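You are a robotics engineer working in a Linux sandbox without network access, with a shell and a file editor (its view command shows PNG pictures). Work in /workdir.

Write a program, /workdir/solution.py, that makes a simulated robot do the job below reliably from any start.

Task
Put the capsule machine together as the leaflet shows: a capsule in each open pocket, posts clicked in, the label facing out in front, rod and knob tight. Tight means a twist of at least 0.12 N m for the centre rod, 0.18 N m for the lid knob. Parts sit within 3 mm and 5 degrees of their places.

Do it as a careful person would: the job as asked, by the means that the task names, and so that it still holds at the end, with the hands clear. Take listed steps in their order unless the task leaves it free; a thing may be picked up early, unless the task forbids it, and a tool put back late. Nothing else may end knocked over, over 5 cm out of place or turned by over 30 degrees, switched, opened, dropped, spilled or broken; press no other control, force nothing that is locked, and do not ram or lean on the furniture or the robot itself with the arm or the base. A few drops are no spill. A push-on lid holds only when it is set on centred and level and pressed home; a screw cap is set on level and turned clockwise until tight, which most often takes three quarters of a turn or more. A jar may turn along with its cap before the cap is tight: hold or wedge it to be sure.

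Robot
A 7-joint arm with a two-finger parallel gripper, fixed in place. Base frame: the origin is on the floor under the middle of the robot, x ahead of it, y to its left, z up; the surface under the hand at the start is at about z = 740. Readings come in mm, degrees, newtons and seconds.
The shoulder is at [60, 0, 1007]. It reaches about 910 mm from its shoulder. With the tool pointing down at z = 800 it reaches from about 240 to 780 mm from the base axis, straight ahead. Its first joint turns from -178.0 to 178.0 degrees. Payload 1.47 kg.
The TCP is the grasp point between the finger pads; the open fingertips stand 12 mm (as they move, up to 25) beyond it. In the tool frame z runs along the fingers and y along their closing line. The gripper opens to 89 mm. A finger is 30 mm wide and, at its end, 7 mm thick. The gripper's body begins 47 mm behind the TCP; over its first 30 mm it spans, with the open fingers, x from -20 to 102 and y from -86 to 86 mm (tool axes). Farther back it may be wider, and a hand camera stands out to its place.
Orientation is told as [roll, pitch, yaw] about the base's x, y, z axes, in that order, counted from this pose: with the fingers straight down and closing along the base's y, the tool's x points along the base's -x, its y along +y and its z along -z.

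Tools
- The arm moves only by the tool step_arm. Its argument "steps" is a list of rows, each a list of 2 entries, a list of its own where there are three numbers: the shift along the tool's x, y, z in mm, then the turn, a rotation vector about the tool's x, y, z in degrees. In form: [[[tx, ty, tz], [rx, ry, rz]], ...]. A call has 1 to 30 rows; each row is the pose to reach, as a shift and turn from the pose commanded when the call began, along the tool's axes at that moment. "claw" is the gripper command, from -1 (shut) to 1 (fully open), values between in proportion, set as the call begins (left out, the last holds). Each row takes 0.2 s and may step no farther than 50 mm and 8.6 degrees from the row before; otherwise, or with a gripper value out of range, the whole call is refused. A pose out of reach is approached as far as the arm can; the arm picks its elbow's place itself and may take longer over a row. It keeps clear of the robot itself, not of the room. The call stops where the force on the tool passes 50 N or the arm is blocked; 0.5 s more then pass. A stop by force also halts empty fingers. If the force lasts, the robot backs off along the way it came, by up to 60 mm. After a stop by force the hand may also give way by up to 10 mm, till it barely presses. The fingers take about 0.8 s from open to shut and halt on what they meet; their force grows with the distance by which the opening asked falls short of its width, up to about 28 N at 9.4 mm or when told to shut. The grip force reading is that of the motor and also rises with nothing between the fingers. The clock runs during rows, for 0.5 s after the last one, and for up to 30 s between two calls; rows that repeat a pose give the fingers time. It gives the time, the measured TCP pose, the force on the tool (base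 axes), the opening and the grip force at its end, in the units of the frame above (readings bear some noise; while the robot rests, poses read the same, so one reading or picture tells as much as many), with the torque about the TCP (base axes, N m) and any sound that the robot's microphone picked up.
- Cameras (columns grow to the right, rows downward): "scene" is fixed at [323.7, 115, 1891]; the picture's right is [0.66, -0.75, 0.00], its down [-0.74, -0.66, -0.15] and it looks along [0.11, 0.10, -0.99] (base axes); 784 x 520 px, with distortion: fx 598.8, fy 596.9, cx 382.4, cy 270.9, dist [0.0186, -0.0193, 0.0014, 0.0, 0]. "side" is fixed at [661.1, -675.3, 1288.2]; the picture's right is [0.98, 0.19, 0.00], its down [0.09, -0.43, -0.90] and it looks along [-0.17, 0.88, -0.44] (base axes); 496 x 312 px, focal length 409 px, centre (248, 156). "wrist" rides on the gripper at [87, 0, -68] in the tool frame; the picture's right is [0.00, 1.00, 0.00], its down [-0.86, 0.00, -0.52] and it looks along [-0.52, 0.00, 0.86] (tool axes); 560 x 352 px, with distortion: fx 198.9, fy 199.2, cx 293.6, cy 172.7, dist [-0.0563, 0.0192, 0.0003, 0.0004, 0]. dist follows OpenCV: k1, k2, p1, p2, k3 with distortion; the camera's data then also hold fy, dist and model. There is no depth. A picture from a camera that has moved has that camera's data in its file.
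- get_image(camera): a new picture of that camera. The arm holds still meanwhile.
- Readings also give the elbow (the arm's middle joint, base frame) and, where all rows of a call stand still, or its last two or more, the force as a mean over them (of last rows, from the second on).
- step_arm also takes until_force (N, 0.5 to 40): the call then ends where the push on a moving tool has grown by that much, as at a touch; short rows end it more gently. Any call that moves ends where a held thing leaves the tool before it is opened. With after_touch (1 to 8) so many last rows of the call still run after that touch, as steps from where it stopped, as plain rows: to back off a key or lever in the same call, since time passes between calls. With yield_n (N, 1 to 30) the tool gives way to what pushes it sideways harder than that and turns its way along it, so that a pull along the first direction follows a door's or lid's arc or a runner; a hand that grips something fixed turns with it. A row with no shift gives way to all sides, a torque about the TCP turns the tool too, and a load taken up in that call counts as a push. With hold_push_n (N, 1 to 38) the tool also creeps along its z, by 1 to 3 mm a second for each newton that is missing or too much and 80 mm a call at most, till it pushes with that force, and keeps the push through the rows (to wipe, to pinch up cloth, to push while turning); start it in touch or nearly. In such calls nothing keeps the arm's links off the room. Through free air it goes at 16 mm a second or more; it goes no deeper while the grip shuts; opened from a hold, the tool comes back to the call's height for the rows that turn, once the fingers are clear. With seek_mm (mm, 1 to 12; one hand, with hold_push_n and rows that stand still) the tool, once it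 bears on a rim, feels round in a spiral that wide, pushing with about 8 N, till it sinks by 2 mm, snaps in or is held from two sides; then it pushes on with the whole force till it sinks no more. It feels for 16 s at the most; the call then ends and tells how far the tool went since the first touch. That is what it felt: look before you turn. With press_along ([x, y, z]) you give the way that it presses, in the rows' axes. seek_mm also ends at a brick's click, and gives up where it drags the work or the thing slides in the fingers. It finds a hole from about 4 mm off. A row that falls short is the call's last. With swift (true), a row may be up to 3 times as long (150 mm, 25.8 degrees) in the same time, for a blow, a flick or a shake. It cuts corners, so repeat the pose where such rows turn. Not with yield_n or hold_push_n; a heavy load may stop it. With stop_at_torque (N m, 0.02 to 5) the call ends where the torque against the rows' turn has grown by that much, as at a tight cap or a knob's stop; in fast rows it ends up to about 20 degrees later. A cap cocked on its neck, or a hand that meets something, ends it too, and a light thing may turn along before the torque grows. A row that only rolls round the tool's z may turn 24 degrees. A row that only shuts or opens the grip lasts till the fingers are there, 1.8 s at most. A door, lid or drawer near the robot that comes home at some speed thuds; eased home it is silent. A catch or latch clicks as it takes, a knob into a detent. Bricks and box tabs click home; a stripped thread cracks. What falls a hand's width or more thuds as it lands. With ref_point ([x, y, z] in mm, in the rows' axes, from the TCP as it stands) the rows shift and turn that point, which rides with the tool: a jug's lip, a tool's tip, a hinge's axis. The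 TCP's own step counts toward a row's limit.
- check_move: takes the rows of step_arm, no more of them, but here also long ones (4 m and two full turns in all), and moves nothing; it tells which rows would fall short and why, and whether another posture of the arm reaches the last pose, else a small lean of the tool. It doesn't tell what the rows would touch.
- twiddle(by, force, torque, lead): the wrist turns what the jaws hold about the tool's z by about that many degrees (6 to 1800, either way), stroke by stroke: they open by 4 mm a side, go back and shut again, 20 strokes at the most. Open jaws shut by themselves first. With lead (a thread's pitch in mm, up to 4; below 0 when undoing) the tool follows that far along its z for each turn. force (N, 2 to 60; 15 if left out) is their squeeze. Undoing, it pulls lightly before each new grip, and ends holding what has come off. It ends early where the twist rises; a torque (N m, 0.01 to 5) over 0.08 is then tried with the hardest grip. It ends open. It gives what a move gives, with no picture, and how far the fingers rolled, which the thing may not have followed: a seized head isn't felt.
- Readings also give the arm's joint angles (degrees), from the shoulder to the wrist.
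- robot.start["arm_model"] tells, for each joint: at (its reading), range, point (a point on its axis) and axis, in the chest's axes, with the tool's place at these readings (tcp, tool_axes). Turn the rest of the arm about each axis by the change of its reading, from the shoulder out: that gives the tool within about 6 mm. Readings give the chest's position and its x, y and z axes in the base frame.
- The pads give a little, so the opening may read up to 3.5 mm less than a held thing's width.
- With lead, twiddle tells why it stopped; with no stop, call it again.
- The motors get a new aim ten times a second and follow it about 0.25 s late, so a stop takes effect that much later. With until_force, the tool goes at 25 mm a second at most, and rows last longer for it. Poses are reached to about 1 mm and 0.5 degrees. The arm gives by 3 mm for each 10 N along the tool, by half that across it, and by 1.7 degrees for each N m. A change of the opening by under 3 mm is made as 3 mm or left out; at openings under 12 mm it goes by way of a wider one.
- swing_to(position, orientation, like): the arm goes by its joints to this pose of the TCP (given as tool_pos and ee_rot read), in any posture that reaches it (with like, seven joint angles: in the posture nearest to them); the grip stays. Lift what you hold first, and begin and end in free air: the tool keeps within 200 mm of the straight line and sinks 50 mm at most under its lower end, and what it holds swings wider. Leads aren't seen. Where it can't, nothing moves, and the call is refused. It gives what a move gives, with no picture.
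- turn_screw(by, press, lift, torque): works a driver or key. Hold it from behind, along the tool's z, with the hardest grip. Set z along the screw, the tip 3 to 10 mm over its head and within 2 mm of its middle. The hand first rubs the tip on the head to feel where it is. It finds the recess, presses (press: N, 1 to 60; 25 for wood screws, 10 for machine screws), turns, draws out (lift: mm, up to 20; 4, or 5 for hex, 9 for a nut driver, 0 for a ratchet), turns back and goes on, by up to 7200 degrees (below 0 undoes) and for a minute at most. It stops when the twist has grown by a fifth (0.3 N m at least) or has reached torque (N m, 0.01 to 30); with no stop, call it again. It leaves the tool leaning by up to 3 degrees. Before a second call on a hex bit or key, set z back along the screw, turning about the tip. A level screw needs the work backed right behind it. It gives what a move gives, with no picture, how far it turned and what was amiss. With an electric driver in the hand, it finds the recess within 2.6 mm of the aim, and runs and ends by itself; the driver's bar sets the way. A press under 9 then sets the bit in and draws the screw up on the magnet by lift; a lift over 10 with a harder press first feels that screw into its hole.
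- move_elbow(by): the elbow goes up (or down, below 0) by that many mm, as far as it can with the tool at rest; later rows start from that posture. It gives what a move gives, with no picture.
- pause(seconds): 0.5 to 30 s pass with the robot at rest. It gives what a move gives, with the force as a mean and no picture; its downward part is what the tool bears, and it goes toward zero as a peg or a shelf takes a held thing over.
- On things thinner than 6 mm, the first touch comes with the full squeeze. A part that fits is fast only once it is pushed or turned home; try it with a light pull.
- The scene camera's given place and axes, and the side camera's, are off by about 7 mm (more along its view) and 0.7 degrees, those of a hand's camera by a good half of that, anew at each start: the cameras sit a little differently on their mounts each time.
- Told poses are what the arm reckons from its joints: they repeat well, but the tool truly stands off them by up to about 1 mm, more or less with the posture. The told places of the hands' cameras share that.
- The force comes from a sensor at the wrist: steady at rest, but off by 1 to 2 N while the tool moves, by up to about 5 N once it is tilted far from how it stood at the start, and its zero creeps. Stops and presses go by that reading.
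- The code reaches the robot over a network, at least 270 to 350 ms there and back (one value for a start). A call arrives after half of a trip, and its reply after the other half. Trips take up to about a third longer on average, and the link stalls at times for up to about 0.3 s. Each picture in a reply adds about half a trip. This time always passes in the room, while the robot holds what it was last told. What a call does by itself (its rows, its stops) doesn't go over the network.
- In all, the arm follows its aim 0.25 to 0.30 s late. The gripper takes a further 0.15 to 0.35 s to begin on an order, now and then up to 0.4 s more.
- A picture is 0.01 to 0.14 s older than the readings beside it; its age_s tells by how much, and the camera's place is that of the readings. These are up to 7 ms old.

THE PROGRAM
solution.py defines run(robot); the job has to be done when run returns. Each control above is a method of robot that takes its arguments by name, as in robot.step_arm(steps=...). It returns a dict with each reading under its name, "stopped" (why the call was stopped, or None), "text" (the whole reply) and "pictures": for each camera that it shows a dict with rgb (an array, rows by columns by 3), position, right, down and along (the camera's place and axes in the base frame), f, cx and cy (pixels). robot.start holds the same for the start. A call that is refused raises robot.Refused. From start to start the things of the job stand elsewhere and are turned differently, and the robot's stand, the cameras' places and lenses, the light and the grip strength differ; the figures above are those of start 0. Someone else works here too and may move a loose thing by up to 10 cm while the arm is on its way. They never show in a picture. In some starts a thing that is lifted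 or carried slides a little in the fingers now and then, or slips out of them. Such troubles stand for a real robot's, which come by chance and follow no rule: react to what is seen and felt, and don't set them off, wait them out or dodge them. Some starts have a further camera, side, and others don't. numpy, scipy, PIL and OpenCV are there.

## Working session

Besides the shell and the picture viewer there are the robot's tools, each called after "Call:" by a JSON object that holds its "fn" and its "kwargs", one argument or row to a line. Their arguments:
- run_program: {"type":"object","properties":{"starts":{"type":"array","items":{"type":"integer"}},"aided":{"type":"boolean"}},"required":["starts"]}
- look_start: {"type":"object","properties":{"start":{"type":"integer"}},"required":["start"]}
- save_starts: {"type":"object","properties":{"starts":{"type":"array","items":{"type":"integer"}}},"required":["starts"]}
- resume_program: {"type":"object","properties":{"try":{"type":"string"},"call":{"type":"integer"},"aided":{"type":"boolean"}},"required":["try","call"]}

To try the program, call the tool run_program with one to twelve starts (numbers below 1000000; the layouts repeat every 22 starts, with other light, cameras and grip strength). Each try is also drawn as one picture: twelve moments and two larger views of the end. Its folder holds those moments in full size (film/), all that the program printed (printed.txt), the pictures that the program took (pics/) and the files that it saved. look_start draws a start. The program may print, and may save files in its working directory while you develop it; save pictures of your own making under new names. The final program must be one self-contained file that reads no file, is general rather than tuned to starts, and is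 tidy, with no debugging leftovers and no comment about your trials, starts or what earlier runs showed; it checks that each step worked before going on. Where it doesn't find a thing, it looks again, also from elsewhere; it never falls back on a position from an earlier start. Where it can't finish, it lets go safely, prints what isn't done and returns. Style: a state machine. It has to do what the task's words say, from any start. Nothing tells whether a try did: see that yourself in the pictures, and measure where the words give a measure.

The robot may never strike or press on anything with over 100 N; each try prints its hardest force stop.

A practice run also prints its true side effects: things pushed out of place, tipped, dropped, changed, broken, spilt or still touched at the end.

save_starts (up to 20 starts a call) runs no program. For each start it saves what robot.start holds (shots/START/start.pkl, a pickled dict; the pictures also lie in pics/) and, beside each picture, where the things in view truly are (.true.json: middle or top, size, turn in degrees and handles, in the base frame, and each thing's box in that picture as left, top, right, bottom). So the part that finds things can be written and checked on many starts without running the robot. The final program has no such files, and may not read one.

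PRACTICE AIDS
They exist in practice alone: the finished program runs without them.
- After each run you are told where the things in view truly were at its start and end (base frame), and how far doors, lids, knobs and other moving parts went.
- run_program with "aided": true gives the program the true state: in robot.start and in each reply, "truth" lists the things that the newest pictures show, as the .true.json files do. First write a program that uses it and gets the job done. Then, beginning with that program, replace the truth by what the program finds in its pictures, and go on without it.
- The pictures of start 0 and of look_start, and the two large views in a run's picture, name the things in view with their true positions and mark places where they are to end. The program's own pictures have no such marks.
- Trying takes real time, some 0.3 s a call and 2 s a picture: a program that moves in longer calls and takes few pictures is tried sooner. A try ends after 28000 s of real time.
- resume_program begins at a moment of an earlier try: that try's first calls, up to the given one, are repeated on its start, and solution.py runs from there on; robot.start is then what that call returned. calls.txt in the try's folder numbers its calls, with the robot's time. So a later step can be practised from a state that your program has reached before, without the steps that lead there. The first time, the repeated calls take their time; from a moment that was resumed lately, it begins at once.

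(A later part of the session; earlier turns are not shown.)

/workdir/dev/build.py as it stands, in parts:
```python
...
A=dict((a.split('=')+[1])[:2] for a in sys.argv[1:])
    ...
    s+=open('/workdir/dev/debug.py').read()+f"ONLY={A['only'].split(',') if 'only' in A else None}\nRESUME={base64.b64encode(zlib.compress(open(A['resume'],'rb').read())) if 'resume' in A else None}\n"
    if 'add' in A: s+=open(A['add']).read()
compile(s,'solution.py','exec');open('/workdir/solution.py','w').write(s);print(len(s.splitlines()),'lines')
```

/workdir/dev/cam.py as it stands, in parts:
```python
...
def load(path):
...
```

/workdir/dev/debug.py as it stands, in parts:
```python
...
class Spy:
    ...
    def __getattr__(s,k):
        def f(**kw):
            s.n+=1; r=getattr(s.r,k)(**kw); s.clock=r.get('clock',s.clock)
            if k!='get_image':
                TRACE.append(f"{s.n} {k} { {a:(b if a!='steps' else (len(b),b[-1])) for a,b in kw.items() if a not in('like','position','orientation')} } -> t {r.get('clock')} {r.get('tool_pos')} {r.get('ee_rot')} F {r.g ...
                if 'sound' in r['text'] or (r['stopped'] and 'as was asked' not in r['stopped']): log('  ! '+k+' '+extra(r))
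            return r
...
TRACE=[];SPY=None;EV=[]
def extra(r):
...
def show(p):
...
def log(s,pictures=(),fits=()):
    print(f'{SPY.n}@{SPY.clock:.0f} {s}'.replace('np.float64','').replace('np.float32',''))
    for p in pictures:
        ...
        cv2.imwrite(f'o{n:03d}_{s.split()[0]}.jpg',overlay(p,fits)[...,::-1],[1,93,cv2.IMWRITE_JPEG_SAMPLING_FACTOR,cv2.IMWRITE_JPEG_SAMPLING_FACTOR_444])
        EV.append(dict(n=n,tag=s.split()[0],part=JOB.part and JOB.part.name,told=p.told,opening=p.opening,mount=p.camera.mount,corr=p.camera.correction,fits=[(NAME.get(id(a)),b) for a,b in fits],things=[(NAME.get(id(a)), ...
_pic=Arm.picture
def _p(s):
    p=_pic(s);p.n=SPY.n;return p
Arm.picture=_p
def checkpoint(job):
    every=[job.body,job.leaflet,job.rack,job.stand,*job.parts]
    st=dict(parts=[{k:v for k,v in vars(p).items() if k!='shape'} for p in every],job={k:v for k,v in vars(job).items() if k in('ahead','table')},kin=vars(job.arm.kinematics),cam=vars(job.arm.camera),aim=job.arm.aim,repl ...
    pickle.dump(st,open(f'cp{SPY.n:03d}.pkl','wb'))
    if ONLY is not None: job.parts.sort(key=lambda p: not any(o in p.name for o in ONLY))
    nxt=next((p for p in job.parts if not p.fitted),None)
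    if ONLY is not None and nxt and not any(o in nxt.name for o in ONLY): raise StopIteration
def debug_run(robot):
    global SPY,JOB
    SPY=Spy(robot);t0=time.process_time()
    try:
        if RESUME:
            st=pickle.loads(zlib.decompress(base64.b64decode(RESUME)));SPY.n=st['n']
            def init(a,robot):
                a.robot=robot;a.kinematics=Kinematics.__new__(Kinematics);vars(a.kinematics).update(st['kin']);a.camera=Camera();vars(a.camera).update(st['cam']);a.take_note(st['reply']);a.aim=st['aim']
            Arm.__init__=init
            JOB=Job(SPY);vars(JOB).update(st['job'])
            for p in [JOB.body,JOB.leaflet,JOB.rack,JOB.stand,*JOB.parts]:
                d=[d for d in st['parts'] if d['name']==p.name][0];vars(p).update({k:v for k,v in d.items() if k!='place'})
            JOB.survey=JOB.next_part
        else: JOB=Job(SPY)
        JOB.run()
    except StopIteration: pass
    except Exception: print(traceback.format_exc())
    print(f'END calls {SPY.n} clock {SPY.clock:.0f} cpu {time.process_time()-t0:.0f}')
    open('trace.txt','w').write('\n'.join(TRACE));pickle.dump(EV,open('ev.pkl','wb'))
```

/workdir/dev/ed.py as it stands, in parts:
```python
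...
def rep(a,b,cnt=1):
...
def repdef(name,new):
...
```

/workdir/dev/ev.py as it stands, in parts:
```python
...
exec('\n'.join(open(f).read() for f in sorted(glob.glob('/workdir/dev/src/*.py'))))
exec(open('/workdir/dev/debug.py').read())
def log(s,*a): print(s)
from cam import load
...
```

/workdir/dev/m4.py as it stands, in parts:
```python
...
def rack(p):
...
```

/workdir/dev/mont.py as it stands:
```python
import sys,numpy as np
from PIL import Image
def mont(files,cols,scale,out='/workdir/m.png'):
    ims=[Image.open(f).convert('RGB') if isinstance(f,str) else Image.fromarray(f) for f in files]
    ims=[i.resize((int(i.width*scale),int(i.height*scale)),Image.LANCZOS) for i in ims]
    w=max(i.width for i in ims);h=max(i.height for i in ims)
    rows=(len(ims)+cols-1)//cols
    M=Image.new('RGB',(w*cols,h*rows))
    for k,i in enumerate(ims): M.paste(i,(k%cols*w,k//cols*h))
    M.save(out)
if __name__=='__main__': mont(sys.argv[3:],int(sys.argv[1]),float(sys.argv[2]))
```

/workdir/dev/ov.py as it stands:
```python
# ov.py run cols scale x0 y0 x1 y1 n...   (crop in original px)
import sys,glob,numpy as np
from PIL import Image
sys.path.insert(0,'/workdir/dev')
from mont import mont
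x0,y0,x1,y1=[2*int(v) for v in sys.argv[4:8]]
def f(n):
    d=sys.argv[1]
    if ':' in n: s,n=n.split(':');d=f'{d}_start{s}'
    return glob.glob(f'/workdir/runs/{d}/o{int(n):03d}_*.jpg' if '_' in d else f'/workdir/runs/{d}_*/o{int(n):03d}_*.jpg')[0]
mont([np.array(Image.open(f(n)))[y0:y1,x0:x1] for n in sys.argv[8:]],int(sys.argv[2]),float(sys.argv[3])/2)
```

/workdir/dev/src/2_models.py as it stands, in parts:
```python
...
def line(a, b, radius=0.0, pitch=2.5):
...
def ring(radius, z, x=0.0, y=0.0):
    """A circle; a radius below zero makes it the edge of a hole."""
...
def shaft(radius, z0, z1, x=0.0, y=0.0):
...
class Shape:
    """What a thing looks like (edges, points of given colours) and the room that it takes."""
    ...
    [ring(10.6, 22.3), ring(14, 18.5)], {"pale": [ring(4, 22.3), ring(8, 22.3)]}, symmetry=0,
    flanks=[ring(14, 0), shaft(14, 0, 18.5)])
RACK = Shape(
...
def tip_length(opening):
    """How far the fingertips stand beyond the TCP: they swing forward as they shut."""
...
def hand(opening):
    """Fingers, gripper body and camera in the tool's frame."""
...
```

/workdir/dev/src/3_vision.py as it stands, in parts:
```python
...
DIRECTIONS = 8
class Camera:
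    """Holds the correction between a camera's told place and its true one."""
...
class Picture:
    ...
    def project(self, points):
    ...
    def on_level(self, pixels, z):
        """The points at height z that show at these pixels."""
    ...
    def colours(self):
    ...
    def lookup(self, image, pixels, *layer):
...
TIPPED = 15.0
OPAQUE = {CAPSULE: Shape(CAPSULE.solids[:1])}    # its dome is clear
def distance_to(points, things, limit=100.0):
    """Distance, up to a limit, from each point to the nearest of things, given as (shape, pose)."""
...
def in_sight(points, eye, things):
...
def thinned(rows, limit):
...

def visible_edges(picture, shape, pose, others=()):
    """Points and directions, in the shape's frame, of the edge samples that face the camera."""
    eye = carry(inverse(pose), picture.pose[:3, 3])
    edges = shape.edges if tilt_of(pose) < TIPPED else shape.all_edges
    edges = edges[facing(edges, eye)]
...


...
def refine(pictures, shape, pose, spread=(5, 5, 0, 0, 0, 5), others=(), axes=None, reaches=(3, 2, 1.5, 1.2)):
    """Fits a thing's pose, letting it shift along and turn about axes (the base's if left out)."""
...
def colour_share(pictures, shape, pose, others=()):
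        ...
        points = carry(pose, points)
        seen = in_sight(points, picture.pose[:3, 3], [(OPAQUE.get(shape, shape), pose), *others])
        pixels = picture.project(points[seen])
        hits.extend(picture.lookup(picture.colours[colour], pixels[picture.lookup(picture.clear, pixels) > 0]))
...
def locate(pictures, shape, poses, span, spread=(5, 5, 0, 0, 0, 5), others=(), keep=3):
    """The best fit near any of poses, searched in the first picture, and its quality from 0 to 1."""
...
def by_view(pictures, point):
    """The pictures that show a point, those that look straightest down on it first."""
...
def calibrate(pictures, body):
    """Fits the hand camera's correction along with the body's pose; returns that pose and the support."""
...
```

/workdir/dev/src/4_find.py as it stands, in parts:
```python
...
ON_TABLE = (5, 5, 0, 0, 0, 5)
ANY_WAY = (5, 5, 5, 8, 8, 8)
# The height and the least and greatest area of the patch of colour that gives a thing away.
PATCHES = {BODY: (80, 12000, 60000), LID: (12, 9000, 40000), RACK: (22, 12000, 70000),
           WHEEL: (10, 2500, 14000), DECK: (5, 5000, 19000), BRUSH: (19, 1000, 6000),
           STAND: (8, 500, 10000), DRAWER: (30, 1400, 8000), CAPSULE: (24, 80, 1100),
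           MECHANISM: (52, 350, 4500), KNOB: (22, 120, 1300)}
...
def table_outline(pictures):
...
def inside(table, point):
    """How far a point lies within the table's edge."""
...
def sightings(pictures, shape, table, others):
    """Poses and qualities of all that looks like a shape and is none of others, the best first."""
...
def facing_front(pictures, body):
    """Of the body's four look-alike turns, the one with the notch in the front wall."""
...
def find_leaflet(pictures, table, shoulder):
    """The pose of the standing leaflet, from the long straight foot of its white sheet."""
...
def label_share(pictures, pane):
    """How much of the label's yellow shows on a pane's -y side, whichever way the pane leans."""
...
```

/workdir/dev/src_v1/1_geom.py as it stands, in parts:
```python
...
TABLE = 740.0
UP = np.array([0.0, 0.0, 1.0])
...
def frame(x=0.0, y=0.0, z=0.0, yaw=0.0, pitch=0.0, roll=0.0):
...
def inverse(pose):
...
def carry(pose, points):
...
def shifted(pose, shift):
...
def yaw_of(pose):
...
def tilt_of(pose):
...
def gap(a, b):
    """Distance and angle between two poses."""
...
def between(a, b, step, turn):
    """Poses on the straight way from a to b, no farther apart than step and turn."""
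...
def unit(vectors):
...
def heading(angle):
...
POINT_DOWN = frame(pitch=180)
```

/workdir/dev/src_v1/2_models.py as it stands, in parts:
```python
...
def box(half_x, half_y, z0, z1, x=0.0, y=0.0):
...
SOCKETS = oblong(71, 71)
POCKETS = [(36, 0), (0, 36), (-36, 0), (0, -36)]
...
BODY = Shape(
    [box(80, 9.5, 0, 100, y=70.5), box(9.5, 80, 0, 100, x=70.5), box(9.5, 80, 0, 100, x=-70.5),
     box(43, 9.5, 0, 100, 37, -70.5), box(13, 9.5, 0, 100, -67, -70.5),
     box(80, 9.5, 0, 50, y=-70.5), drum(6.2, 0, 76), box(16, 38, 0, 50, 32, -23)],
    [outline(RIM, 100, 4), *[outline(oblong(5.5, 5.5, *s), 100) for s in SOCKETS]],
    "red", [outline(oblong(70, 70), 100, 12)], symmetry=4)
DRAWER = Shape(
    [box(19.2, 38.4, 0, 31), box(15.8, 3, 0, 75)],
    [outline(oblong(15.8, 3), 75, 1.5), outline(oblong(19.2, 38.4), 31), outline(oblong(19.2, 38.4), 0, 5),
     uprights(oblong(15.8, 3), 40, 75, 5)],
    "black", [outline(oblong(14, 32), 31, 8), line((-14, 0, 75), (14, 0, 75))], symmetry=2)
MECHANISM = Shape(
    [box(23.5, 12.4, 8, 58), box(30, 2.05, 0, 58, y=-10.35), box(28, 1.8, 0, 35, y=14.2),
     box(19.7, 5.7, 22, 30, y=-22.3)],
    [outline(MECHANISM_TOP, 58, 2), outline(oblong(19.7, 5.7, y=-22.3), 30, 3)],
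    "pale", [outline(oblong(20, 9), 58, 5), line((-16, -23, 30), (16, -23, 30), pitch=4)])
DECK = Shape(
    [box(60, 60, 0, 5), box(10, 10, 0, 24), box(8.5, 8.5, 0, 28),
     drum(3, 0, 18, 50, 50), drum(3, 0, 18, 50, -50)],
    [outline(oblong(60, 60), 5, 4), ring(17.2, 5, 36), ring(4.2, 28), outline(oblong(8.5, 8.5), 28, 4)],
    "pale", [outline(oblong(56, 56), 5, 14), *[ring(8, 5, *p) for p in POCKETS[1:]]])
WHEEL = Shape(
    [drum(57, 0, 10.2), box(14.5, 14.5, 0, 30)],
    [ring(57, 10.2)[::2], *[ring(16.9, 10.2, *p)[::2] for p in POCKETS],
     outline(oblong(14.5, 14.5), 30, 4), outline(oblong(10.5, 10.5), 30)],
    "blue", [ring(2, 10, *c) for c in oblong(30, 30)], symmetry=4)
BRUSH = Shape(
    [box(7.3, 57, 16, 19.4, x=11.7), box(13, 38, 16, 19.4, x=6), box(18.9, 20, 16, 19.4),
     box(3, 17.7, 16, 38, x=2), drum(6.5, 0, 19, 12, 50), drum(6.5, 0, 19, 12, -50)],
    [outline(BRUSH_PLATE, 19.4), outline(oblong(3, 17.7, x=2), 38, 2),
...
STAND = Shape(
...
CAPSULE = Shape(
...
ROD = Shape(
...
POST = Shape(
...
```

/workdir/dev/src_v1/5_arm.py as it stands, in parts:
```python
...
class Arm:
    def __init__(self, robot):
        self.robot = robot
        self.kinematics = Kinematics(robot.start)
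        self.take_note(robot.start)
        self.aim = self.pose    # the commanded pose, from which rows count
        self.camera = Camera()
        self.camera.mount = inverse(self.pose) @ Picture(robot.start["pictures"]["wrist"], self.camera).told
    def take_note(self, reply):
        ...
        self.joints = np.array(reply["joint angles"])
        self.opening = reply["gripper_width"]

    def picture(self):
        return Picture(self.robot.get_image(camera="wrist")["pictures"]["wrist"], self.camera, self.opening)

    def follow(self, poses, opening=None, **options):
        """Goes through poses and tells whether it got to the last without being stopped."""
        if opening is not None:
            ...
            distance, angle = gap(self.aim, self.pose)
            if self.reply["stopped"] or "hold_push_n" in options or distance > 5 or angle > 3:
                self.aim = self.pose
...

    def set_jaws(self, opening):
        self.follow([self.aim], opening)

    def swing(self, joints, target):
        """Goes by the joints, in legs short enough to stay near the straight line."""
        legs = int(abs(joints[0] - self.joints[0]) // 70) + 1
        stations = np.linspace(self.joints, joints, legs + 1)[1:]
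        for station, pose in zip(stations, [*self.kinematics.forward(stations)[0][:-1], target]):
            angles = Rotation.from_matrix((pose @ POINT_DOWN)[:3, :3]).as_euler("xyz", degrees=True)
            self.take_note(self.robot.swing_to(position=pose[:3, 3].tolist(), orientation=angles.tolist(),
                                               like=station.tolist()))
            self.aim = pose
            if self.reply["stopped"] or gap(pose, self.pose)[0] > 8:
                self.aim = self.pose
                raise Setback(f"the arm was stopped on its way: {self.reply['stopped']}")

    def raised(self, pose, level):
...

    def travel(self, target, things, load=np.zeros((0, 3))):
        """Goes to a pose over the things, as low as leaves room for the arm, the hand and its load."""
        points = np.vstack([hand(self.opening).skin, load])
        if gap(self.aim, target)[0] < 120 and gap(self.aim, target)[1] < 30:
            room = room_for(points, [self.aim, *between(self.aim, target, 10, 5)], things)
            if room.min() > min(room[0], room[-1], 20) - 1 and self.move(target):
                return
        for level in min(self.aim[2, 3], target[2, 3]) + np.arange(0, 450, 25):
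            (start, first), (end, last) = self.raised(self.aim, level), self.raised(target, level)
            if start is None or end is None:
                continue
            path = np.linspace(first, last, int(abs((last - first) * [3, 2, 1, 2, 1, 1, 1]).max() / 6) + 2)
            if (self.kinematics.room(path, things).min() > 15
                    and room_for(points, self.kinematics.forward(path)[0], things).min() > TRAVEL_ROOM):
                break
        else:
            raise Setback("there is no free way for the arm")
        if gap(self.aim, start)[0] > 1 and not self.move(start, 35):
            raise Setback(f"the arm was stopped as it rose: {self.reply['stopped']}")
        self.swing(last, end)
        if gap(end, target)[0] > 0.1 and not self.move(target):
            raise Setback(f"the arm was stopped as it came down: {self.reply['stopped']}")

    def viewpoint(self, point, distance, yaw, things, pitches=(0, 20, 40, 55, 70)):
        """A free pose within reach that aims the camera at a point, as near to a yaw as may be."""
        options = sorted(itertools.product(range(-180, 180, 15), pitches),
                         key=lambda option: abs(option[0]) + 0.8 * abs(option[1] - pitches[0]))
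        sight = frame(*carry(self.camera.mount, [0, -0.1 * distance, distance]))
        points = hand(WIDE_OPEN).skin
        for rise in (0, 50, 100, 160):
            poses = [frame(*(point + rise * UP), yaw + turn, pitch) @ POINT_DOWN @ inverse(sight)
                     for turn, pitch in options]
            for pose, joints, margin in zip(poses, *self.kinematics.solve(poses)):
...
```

```bash
cd /workdir; python3 dev/ov.py 010 3 1.3 130 0 460 300 0:299 0:321 0:199 0:177 0:121 0:404; cat dev/t3.py
```

```text
# offline planner feasibility on all layouts
import glob,sys,json,time,pickle
exec(''.join(open(f).read() for f in sorted(glob.glob('src/[1-6]*.py'))))
from truth import things as TT
def log(s): global LAST; LAST=s
NM={'machine body':BODY,'machine lid':LID,'capsule wheel':WHEEL,'deck plate':DECK,'brush plate':BRUSH,'coin drawer':DRAWER,'toy capsule':CAPSULE,'coin mechanism':MECHANISM}
OFF={BODY:(0,-2.5,50),MECHANISM:(0,-6.3,29)}
for s in map(int,sys.argv[1:]):
    t0=time.time();T=TT(s);K=Kinematics(pickle.load(open(f'../shots/{s}/start.pkl','rb')))
    W={}
    for t in T:
        if t['name'] in NM:
            sh=NM[t['name']];W.setdefault(sh,[]).append(frame(*t['centre'],t['yaw'],-t['tilt'])@inverse(frame(*OFF.get(sh,(0,0,sh.height/2)))))
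        if t['name']=='front pane': rack=frame(*t['centre'][:2],740,t['yaw'])@frame(-62.5,60)
    body=W[BODY][0]
    parts=[('dr',DRAWER,W[DRAWER][0],frame(-32.5,-12,4)),('me',MECHANISM,W[MECHANISM][0],frame(-30,-72.6,42)),('de',DECK,W[DECK][0],frame(z=77)),('wh',WHEEL,W[WHEEL][0],frame(z=82)),('br',BRUSH,W[BRUSH][0],frame(38,0,82))]
    parts+=[('c',CAPSULE,c,frame(*p,82)) for c,p in zip(W[CAPSULE],POCKETS[1:])]+[('rod',ROD,rack@frame(-87.4,-58,8),frame(z=69))]
    parts+=[('po',POST,rack@frame(*c,10),frame(*p,88)) for c,p in zip(oblong(27.5,27.5,-84.9,22.5),SOCKETS)]
    parts+=[('pa',PANE,rack@frame(62.5,y,8),frame(yaw=a)@frame(0,-71,100)) for y,a in zip((-57,-19,19,57),(0,90,180,270))]+[('lid',LID,W[LID][0],frame(z=194))]
    out=f'{s}'
    for i,(n,sh,pose,pl) in enumerate(parts):
        th=[(BODY,body),(RACK,rack)]+[(p[1],body@p[3]) for p in parts[:i]]+[(p[1],p[2]) for p in parts[i+1:]]
        sym=1 if n=='pa' and parts[i-1][0]=='po' else sh.symmetry
        r=choose_grip(K,sh,look_alikes(pose,sym),look_alikes(body@pl,sym),th,HANDLING[sh].tilt)
        w=LAST.split()
        if r is None or float(w[2])<17 or r[0].tilt: out+=f' {n}:{w[2]}/{w[4]}'
    print(out,f'({time.time()-t0:.0f}s)')
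```

View /workdir/m.png

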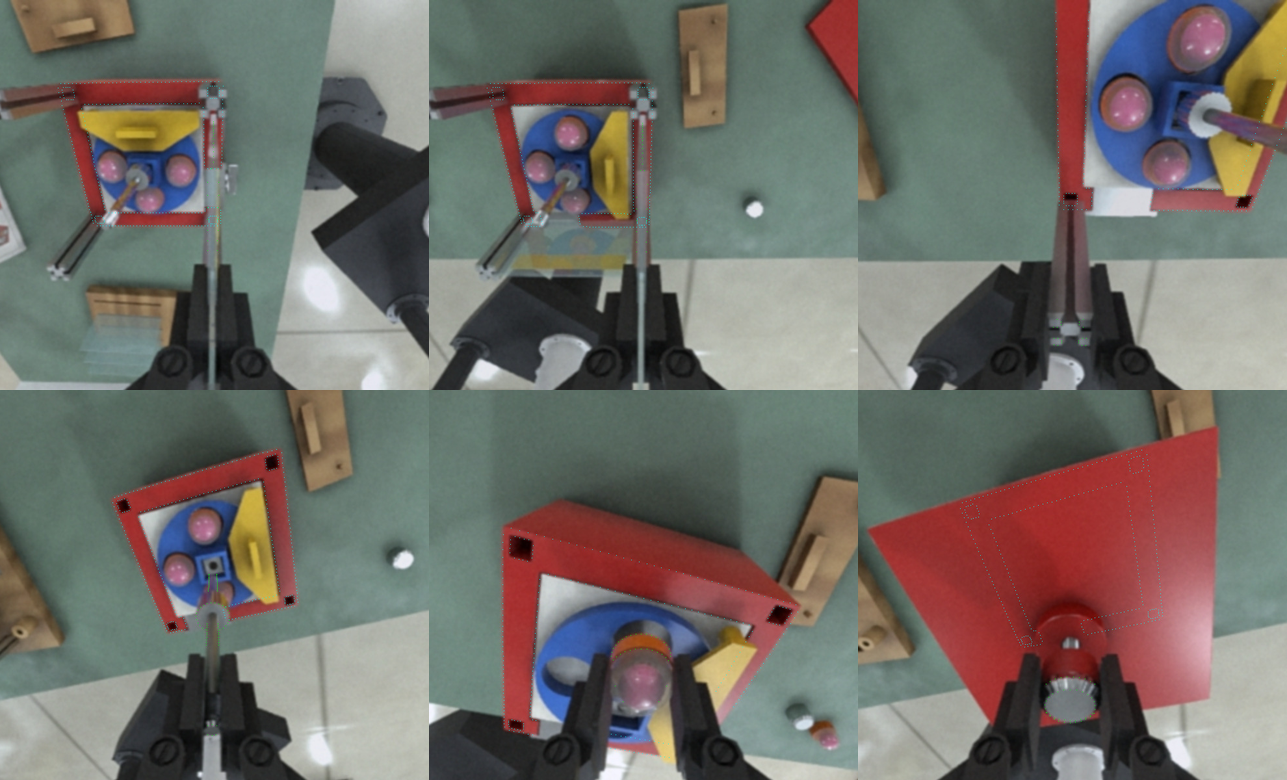

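```bash
cd /workdir/dev; cat > src/6_plan.py <<'EOF'
# ---------------------------------------------------------------- choosing a grip

class Handling:
    """How a shape is gripped and set in."""

    def __init__(self, widths, floor, catches, holds=(), x=0.0, draw=25, proud=0.0, torque=None):
        self.widths = widths      # the width between the jaws for each yaw of the hand, the best first
        self.floor = floor        # how low on the standing part the fingertips go
        self.catches = catches    # heights over its place at which it may catch on a rim
        self.holds = holds        # point, yaw and width of further grips, for when it lies awkwardly
        self.x = x                # where its handle is
        self.draw = draw          # how far it is first lifted straight up
        self.proud = proud        # how high it stands before it is clicked or screwed home
        self.torque = torque      # the twist to which it is screwed, with a margin over what is asked


HANDLING = {
    DRAWER: Handling({0: 6, 90: 31.6}, 52, (90, 6), [((0, 0, 62), 0, 6), ((0, 0, 60), 90, 31.6),
                                                     ((0, 0, 18), 90, 38.4)]),
    MECHANISM: Handling({0: 24.8, 180: 24.8}, 43, (58, 50), [((0, 0, 50), 0, 24.8), ((0, -10, 35), 90, 60),
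                                                             ((0, 2, 48), 90, 47)]),
    DECK: Handling({yaw: 20 for yaw in range(0, 360, 90)}, 8, (6,)),
    WHEEL: Handling({0: 29}, 13, (23,)),
    BRUSH: Handling({90: 6, 270: 6, 0: 35.4, 180: 35.4}, 22, (13,),
                    [((2, 0, 30), 0, 35.4), ((0, 0, 17.7), 90, 37.8)], x=2.0),
    CAPSULE: Handling({0: 29.5}, 13.5, (10,), [((0, 0, 19), 0, 29.5)]),
    ROD: Handling({0: 7.5}, 132, (60, 53), [((0, 0, 92), 0, 7), ((0, 0, 71), 0, 22)], draw=55, proud=8.3, torque=0.18),
    POST: Handling({0: 18}, 86, (12,), [((0, 0, 95), 0, 18), ((0, 0, 60), 0, 18)], proud=2.0),
    PANE: Handling({0: 3, 180: 3}, 75, (100,), [((x, 0, 88), 0, 3) for x in (0, -50, 50)]),
    LID: Handling({yaw: 40 for yaw in range(0, 90, 15)}, 13.5, (36, 7)),
    KNOB: Handling({0: 28}, 4, (9.5,), [((0, 0, 11), 0, 28)], proud=3.7, torque=0.25),
}


class Grip:
    """The hand at a hold on a part, with the point of the pads that lies aside and inset from their tip."""

    def __init__(self, shape, hold, width, aside=0.0, inset=0.0, cost=0.0):
        self.width, self.cost = width, cost
        self.wide, self.loose = (max(width + 14, 19), max(width + 7, 14)) if width else (0, 0)
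        self.pinch = frame(aside, 0, tip_length(width) - inset)
        self.tool = hold @ POINT_DOWN @ inverse(self.pinch)
        points = carry(inverse(self.tool), shape.skin)
        self.depth = tip_length(width) - points[abs(points[:, 0]) < 25, 2].min()


@lru_cache(maxsize=None)
def grips(shape):
    """All grips that keep the hand clear of the part itself, the most trusted first."""
    handling, found = HANDLING[shape], []
    inset = min(15, (shape.height - handling.floor) / 2)
    for tilt, (yaw, width) in itertools.product(range(-60, 61, 5), handling.widths.items()):
        aside = (15 - inset) * min(1, abs(tilt) / 25)    # a leaning finger holds with its lower corner
        height = handling.floor + heading(abs(tilt)) @ [inset, 15 - aside, 0]
        cost = 0.15 * abs(tilt) + 2 * (tilt != 0) + 4 * (width != next(iter(handling.widths.values())))
        found.append(Grip(shape, frame(handling.x, 0, height, yaw, tilt), width, -np.sign(tilt) * aside, inset, cost))
    for (point, yaw, width), turn, tilt, (aside, inset) in itertools.product(
            handling.holds, (0, 180), range(-135, 136, 15), [(0, 13), (0, 7), (-9, 6), (9, 6)]):
        if not turn or shape in (MECHANISM, BRUSH, PANE):
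            cost = 12 + 0.05 * abs(tilt) + 0.2 * abs(aside) - 0.3 * inset
            found.append(Grip(shape, frame(*point, yaw + turn, tilt), width, aside, inset, cost))
    clear = [grip for grip in found if shape.distance(carry(grip.tool, hand(grip.wide).skin)).min() > 0.3
             and hand(grip.width + 2).distance(carry(inverse(grip.tool), shape.skin)).min() > 0]
    return sorted(clear, key=lambda grip: grip.cost)


def look_alikes(pose, symmetry):
    if not symmetry and tilt_of(pose) > 3:    # start a round thing from where its y axis is level
        pose = pose @ frame(yaw=np.degrees(np.arctan2(pose[2, 1], pose[2, 0])))
    return [pose @ frame(yaw=turn) for turn in np.arange(0, 360, 360 / (symmetry or 24))]


def best_station(kinematics, poses, grip, opening, rise, things):
    """Of a part's poses, the one that leaves most room to the hand as it holds, lifts and backs off."""
    best = -np.inf, None
    points = np.vstack([hand(opening).skin, hand(grip.width).skin[::3]])
    tools = np.array(poses) @ grip.tool
    poses = np.array(poses)[(tools[:, 2, :3] @ points.T).min(1) + tools[:, 2, 3] > TABLE + 0.5]
    if not len(poses):
        return best
    paths = np.stack([*(frame(z=k * rise) @ poses @ grip.tool for k in (0, 0.5, 1)),
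                      *(poses @ grip.tool @ frame(z=-k * (grip.depth + 20)) for k in (0.3, 0.6, 1))], 1)
    joints, margins = kinematics.solve(paths.reshape(-1, 4, 4))
    for pose, path, angles, margin in zip(poses, paths, joints.reshape(-1, 6, 7), margins.reshape(-1, 6)):
        if margin.min() < 0 or np.ptp(angles[:, 6]) > 90:
            continue
        ease = 0.2 * min(margin.min(), 20) - 0.005 * abs(angles[0, 6])
        if ease + 8 > best[0] and room_for(points, path[:1], things)[0] > 0.5:
            room = min(room_for(points, path, things).min(), kinematics.room(angles, things).min() - 15, 8)
            if room > 0.5 and ease + room_worth(room) > best[0]:
                best = ease + room_worth(room), pose
    return best


def room_worth(room):
    return np.interp(room, [0, 2, 8], [-4, 4, 8])


def choose_grip(kinematics, shape, sources, targets, rise, things):
    """The grip, with one of sources and one of targets, that serves best at both ends."""
    best = -np.inf, None
    for grip in grips(shape):
        if best[1] and grip.cost > min(best[1][0].cost + 10, 24 - best[0]):
            break
        taking, source = best_station(kinematics, sources, grip, grip.wide, HANDLING[shape].draw, things)
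        if taking + 12 - grip.cost > best[0]:
            giving, target = best_station(kinematics, targets, grip, grip.loose, rise, things)
            if taking + giving - grip.cost > best[0]:
                best = taking + giving - grip.cost, (grip, source, target)
    if best[1]: log(f"plan score {best[0]:.1f} grip {show(best[1][0].tool @ POINT_DOWN)} pinch {best[1][0].pinch[[0, 2], 3].round()}")  #D
    return best[1]


def free_spots(table, shoulder, things, near, count=3):
    """Points on the table with much room round them, in easy reach and not far from a point."""
    grid = table_grid(table, 25, 80)
    room = distance_to(grid + 10 * UP, things, 130)
    reach = np.linalg.norm((grid - shoulder)[:, :2], axis=1)
    worth = room - 0.08 * np.linalg.norm(grid - near, axis=1) - 0.5 * np.maximum(abs(reach - 560) - 70, 0)
    spots = []
    for _ in range(count):
        spots.append(grid[worth.argmax()])
        worth[np.linalg.norm(grid - spots[-1], axis=1) < 100] = -np.inf
    return spots


def laid_on(shape, point, attitude):
    """The pose in which a part with this attitude rests on a point."""
    points = carry(attitude, shape.skin)
    return shifted(attitude, point - [*points[:, :2].mean(0), points[:, 2].min()])
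EOF
cat >> src/4_find.py <<'EOF'


# ---------------------------------------------------------------- finding a part that has fallen

def table_grid(table, pitch, margin):
    low, high = table.min((0, 1)), table.max((0, 1))
    points = itertools.product(np.arange(low[0], high[0], pitch), np.arange(low[1], high[1], pitch), [TABLE])
    return np.array([point for point in points if inside(table, point) > margin])


def grounded(points, things):
    """Points moved up or down to the top of whatever stands there."""
    levels = TABLE + np.arange(208, -1, -2.0)
    columns = np.repeat(np.array(points, float)[:, None], len(levels), 1)
    columns[..., 2] = levels
    solid = distance_to(columns, [thing for thing in things if thing[0] not in (PANE, POST, ROD)], 1) <= 0
    solid[:, -1] = True
    return columns[np.arange(len(columns)), solid.argmax(1)]


def unexplained(picture, things):
    """1 where a picture shows neither the hand, the leaflet nor an edge of the things."""
    mask = picture.clear.copy()
    for shape, pose in things:
        if shape is LEAFLET:
            cv2.fillConvexPoly(mask, cv2.convexHull(picture.project(carry(pose, shape.skin)).astype(np.int32)), 0)
        points, directions = visible_edges(picture, shape, pose, every=True)
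        ends = picture.project(carry(pose, points[:, None] + [[-2.5], [2.5]] * directions[:, None]))
        cv2.polylines(mask, list(np.round(ends).astype(np.int32)), False, 0, 2)
    return mask


def match_scores(pictures, maps, shape, poses):
    """How well each of many poses matches the pictures' edge maps and colours."""
    edges, total = thinned(shape.all_edges, 60).astype(np.float32), 0.0
    for picture, image in zip(pictures, maps):
        to_camera = (inverse(picture.pose) @ poses).astype(np.float32)
        turns, shifts = to_camera[:, :3, :3].transpose(0, 2, 1), to_camera[:, None, :3, 3]
        points = edges[:, :3] @ turns + shifts
        normals = unit(np.cross(edges[:, 3:6] @ turns, points))
        layer = np.round(np.arctan2(normals[..., 1], normals[..., 0]) / np.pi * DIRECTIONS).astype(int)
        total += picture.lookup(image, picture.pixels(points + edges[:, 6:7] * normals), layer % DIRECTIONS).mean(1)
        for colour, painted in shape.paints.items():
            pixels = picture.pixels(thinned(painted, 10).astype(np.float32) @ turns + shifts)
            total += 0.3 / len(shape.paints) * picture.lookup(picture.colours[colour], pixels).mean(1)
    return total


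def strewn(shape, seeds, random):
    """For each seed a pose that rests at its level, on a face or leaning on an edge."""
    count = len(seeds)
    angles = np.c_[random.uniform(0, 360, count), random.uniform(-45, 45, count) * random.integers(0, 2, count)]
    faces = Rotation.create_group("O").as_matrix()[random.integers(0, 24, count)]
    turns = Rotation.from_euler("ZX", angles, degrees=True).as_matrix() @ faces
    poses = np.tile(np.eye(4), (count, 1, 1))
    poses[:, :3, :3] = turns
    poses[:, :3, 3] = seeds - (turns @ random.choice(shape.all_edges, count)[:, :3, None])[..., 0]
    poses[:, 2, 3] = seeds[:, 2] - (turns[:, 2] @ shape.skin.T).min(1)
    return poses


def jostled(shape, poses, size, random):
    """Poses moved at random so that their edges shift by about size; half of them stay level."""
    values = random.normal(0, size, (len(poses), 6)) * random.uniform(0.2, 1.2, (len(poses), 1))
    values[::2, 2:5] = 0
    moved = poses.copy()
    moved[:, :3, :3] = Rotation.from_rotvec(1.5 * values[:, 3:] / shape.radius).as_matrix() @ poses[:, :3, :3]
    moved[:, :3, 3] += values[:, :3] + (poses - moved)[:, :3, :3] @ shape.middle
    return moved


def hunt(pictures, shape, table, others, random):
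    """Likely poses, the best first, of a part that may lie anywhere and in any way."""
    fresh = [np.where(unexplained(p, others), p.edge_maps, np.float32(0.12)) for p in pictures]

    @lru_cache(maxsize=1)
    def maps(size):
        kernel = np.ones((2 * size - 1, 2 * size - 1))
        return [np.array([cv2.GaussianBlur(cv2.dilate(cv2.blur(layer, (2, 2)), kernel), (0, 0), 0.6 * size)
                          for layer in layers]) for layers in fresh]

    seeds = grounded(table_grid(table, 10, 15), others)
    odds = np.ones(len(seeds))
    for picture, layers in zip(pictures, fresh):
        signs = sum((picture.colours[colour] for colour in shape.paints), layers.max(0))
        odds *= 0.05 + picture.lookup(cv2.GaussianBlur(signs, (0, 0), 4), picture.project(seeds + 8 * UP))
    poses, scores = [], []
    for _ in range(20):
        poses.append(strewn(shape, random.choice(seeds, 4000, p=odds / odds.sum()), random))
        scores.append(match_scores(pictures, maps(3), shape, poses[-1]))
    poses, scores = np.concatenate(poses), np.concatenate(scores)
    for size, keep in ((3, 400), (3, 250), (2, 150), (2, 100), (2, 60), (1, 40), (1, 30), (1, 20), (1, 16)):
        poses = poses[np.argsort(-scores)[:8 * keep]]
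        sunk = distance_to(np.array([carry(pose, thinned(shape.skin, 40)) for pose in poses]), others, 1).min(1)
        poses = poses[np.argsort(sunk < -3 * size, kind="stable")]
        cells = np.round(np.c_[(poses[:, :3, :3] @ shape.middle + poses[:, :3, 3]) / 20, 1.5 * poses[:, :3, 2]])
        poses = poses[np.sort(np.unique(cells, axis=0, return_index=True)[1])[:keep]]
        for _ in range(2):
            brood = jostled(shape, np.repeat(poses, 24, 0), 1.6 * size, random)
            brood[::24] = poses
            scores = match_scores(pictures, maps(size), shape, brood).reshape(-1, 24)
            poses, scores = brood[24 * np.arange(len(poses)) + scores.argmax(1)], scores.max(1)
    return list(poses[np.argsort(-scores)])


def flips(shape, pose):
    """A pose and those turned half round about the part's middle."""
    middle = frame(*shape.middle)
    return [pose @ middle @ frame(yaw=yaw, roll=roll) @ inverse(middle) for roll in (0, 180) for yaw in (0, 180)]
EOF
python3 - <<'EOF'
from ed import *
rep('''def visible_edges(picture, shape, pose, others=()):''','''def visible_edges(picture, shape, pose, others=(), every=False):''')
rep('''edges = shape.edges if tilt_of(pose) < TIPPED else shape.all_edges''','''edges = shape.all_edges if every or tilt_of(pose) > TIPPED else shape.edges''')
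rep('''        seen = in_sight(points, picture.pose[:3, 3], [(OPAQUE.get(shape, shape), pose), *others])
        pixels = picture.project(points[seen])''','''        pixels = picture.project(points[in_sight(points, picture.pose[:3, 3], others)])''')
rep('''PATCHES = {BODY: (80, 12000, 60000), LID: (12, 9000, 40000), RACK: (22, 12000, 70000),''','''PATCHES = {BODY: (80, 12000, 60000), RACK: (22, 12000, 70000), LID: (12, 9000, 40000),''')
rep('''    flanks=[ring(14, 0), shaft(14, 0, 18.5)])''','''    flanks=[ring(14, 0), ring(4, 0), shaft(14, 0, 18.5)])''')
rep('''        self.kinematics = Kinematics(robot.start)
        self.take_note(robot.start)''','''        self.kinematics = Kinematics(robot.start)
        self.gripped = 0.0    # the width of the part that is being carried
        self.sounds = ""
        self.take_note(robot.start)''')
rep('''        self.opening = reply["gripper_width"]
''','''        self.opening = reply["gripper_width"]
        self.stopped = reply["stopped"] or ""
        self.sounds += " ".join(line for line in reply["text"].splitlines() if line.startswith("heard"))
        if self.gripped and ("left the tool" in self.stopped or self.opening < 0.4 * self.gripped):
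            self.gripped, self.aim = 0.0, self.pose
            raise Setback("it slipped out of the fingers")
''')
s=open('src/5_arm.py').read()
s=s.replace('''if self.reply["stopped"] or''','if self.stopped or').replace("{self.reply['stopped']}","{self.stopped}")
open('src/5_arm.py','w').write(s)
repdef('travel','''
    def travel(self, target, things, load=np.zeros((0, 3))):
        """Goes to a pose over the things, as low as leaves room for the arm, the hand and its load."""
        skin = hand(self.opening).skin
        points = np.vstack([skin, load])

        def is_free(riders, a, b, wanted):
            room = room_for(riders, [a, *between(a, b, 15, 5)], things)
            return room.min() > min(room[0], room[-1], wanted) - 1.5

        distance, angle = gap(self.aim, target)
        if distance < 120 and angle < 30 and is_free(points, self.aim, target, 15):
            near = abs(self.kinematics.solve([target])[0][0, 6] - self.joints[6]) < 90
            if near and self.move(target):
                return
        for level in min(self.aim[2, 3], target[2, 3]) + np.arange(0, 450, 25):
            (start, first), (end, last) = self.raised(self.aim, level), self.raised(target, level)
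            if start is None or end is None:
                continue
            path = np.linspace(first, last, int(abs((last - first) * [3, 2, 1, 2, 1, 1, 1]).max() / 6) + 2)
            if (self.kinematics.room(path, things).min() > 15
                    and room_for(points, self.kinematics.forward(path)[0], things).min() > TRAVEL_ROOM
                    and is_free(skin, end, target, 0)):
                break
        else:
            raise Setback("there is no free way for the arm")
        if gap(self.aim, start)[0] > 1 and not self.move(start, 35):
            raise Setback(f"the arm was stopped as it rose: {self.stopped}")
        self.swing(last, end)
        if gap(end, target)[0] > 0.1 and not self.move(target):
            raise Setback(f"the arm was stopped as it came down: {self.stopped}")
''')
rep('''    def set_jaws(self, opening):
        self.follow([self.aim], opening)
''','''    def set_jaws(self, opening):
        self.follow([self.aim], opening)

    def call(self, control, **arguments):
        self.take_note(getattr(self.robot, control)(**arguments))
        self.aim = self.pose

    def twist_about(self, point):
        """The torque on the tool about the upright line through a point, as a mean of a few readings."""
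        torques = []
        for _ in range(3):
            self.take_note(self.robot.pause(seconds=0.5))
            lever = (self.pose[:3, 3] - point) / 1000
            torques.append(self.reply["moment"][2] + np.cross(lever, self.reply["ft_force"])[2])
        return np.mean(torques)
''')
EOF
cat > src/7_job.py <<'EOF'
# ---------------------------------------------------------------- the parts and where they are

DECK_TOP = 99.0
THREAD_PITCH = 1.25
SEEN = 0.45    # the least quality of a fit that counts


class Part:
    def __init__(self, name, shape, place=None, slot=None, base=None, symmetry=None):
        self.name, self.shape = name, shape
        self.place = place    # where it belongs, in the body's frame
        self.seat = place     # where it was seen to sit, in the body's frame
        self.slot = slot      # where it waits, in the rack's frame
        self.base = base      # the part with some play that it goes onto
        self.symmetry = shape.symmetry if symmetry is None else symmetry
        self.pose = None      # in the base frame, while it is not in the machine
        self.seated = False
        self.done = False


def leaflet_order():
    deck = Part("deck plate", DECK, frame(z=DECK_TOP - 5))
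    wheel = Part("capsule wheel", WHEEL, frame(z=DECK_TOP), base=deck)
    lid = Part("lid", LID, frame(z=193))
    return [
        Part("coin drawer", DRAWER, frame(-32, -12, 10)),
        Part("coin mechanism", MECHANISM, frame(-30, -72.6, 42)),
        deck,
        wheel,
        Part("brush plate", BRUSH, frame(38, 0, DECK_TOP), base=deck),
        *[Part(f"capsule {i}", CAPSULE, frame(*POCKETS[i], DECK_TOP), base=wheel) for i in (1, 2, 3)],
        Part("centre rod", ROD, frame(z=69), ROD_SLOT, base=deck),
        *[Part(f"post {i + 1}", POST, frame(*SOCKETS[i], 88), POST_SLOTS[i]) for i in range(4)],
        Part("front pane", PANE, frame(0, -71, 100), PANE_SLOTS[0], symmetry=1),
        *[Part(f"plain pane {i}", PANE, frame(yaw=90 * i) @ frame(0, -71, 100), PANE_SLOTS[i])
          for i in (1, 2, 3)],
        lid,
        Part("lid knob", KNOB, frame(z=219.5), base=lid),
    ]


def stands_on_table(pose):
    return tilt_of(pose) < 4 and abs(pose[2, 3] - TABLE) < 2.5


class Scene:
    """What is known about the things on the table."""

    def __init__(self):
        self.table = None
        self.body, self.leaflet = Part("machine body", BODY), Part("leaflet", LEAFLET)
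        self.rack = Part("rack", RACK)
        self.parts = leaflet_order()
        self.everything = [self.body, self.leaflet, self.rack, Part("brush stand", STAND), *self.parts]

    def things(self, *left_out):
        return [(p.shape, self.body.pose @ p.seat if p.seated else p.pose)
                for p in self.everything if p.pose is not None and p not in left_out]

    def place_of(self, part):
        play = part.base.seat @ inverse(part.base.place) if part.base else np.eye(4)
        return self.body.pose @ play @ part.place

    def in_rack(self, part, pose):
        return part.slot is not None and gap(pose, self.rack.pose @ part.slot)[0] < 6 and tilt_of(pose) < 7

    def riders(self, thing):
        if thing is self.rack:
            return [p for p in self.parts if not p.seated and p.pose is not None and self.in_rack(p, p.pose)]
        return [p for p in self.parts if p.seated and thing is self.body]

    def take_stock(self, pictures, shapes=tuple(PATCHES), left_out=None):
        """Finds whatever stands on the table and does not show where it is believed to be."""
        for shape, thing in itertools.product(shapes, self.everything):
            if thing.shape is not shape or thing.seated or thing is left_out:
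                continue
            riders, needed = self.riders(thing), SEEN
            others = self.things(thing, left_out, *riders)
            if thing.pose is not None:
                views = by_view(pictures, thing.pose[:3, 3])
                quality = locate(views, shape, [thing.pose], 3, others=others)[1] if views else 1.0
                if quality > SEEN:
                    continue
                needed = max(SEEN, quality + 0.2)
            found = sightings(pictures, shape, self.table, others)
            log(f"stock {thing.name} {show(found[0][0]) if found else None} q {[round(q, 2) for _, q in found[:3]]}")  #D
            if not found or found[0][1] < needed:
                continue
            pose = found[0][0]
            if thing is self.body:
                pose = facing_front(pictures, pose)
            elif riders:
                pose = min(look_alikes(pose, 2), key=lambda alike: gap(alike, thing.pose)[1])
                for rider in riders:
                    rider.pose = pose @ inverse(thing.pose) @ rider.pose
            thing.pose = pose

    def fill_rack(self, pictures):
        """Tells from the label, if that shows, which way the rack stands and where its contents are."""
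        options = list(itertools.product(look_alikes(self.rack.pose, 2), PANE_SLOTS, look_alikes(np.eye(4), 2)))
        shares = [label_share(pictures, rack @ slot @ turn) for rack, slot, turn in options]
        log(f"label {np.argmax(shares)} {np.sort(np.round(shares, 2))[-2:]}")  #D
        if max(shares) < 0.15:
            return False
        self.rack.pose, slot, turn = options[np.argmax(shares)]
        slots = [slot @ turn, *(other for other in PANE_SLOTS if other is not slot)]
        for pane, slot in zip((p for p in self.parts if p.shape is PANE), slots):
            pane.slot = slot
        for part in self.parts:
            if part.slot is not None:
                part.pose = self.rack.pose @ part.slot
        return True

    def track_body(self, pictures, part):
        """Follows small shifts of the body; tells whether it is still there, as far as that shows."""
        if part.shape in (LID, KNOB) and len(pictures) == 1:
            return True
        pose, quality = refine(pictures, BODY, self.body.pose, (2, 2, 0, 0, 0, 1), self.things(self.body),
                               reaches=(5, 3, 2, 1.5, 1.2))
        log(f"body q {quality:.2f} {show(inverse(self.body.pose) @ pose)}")  #D
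        if quality > SEEN:
            self.body.pose = pose
        return quality > SEEN

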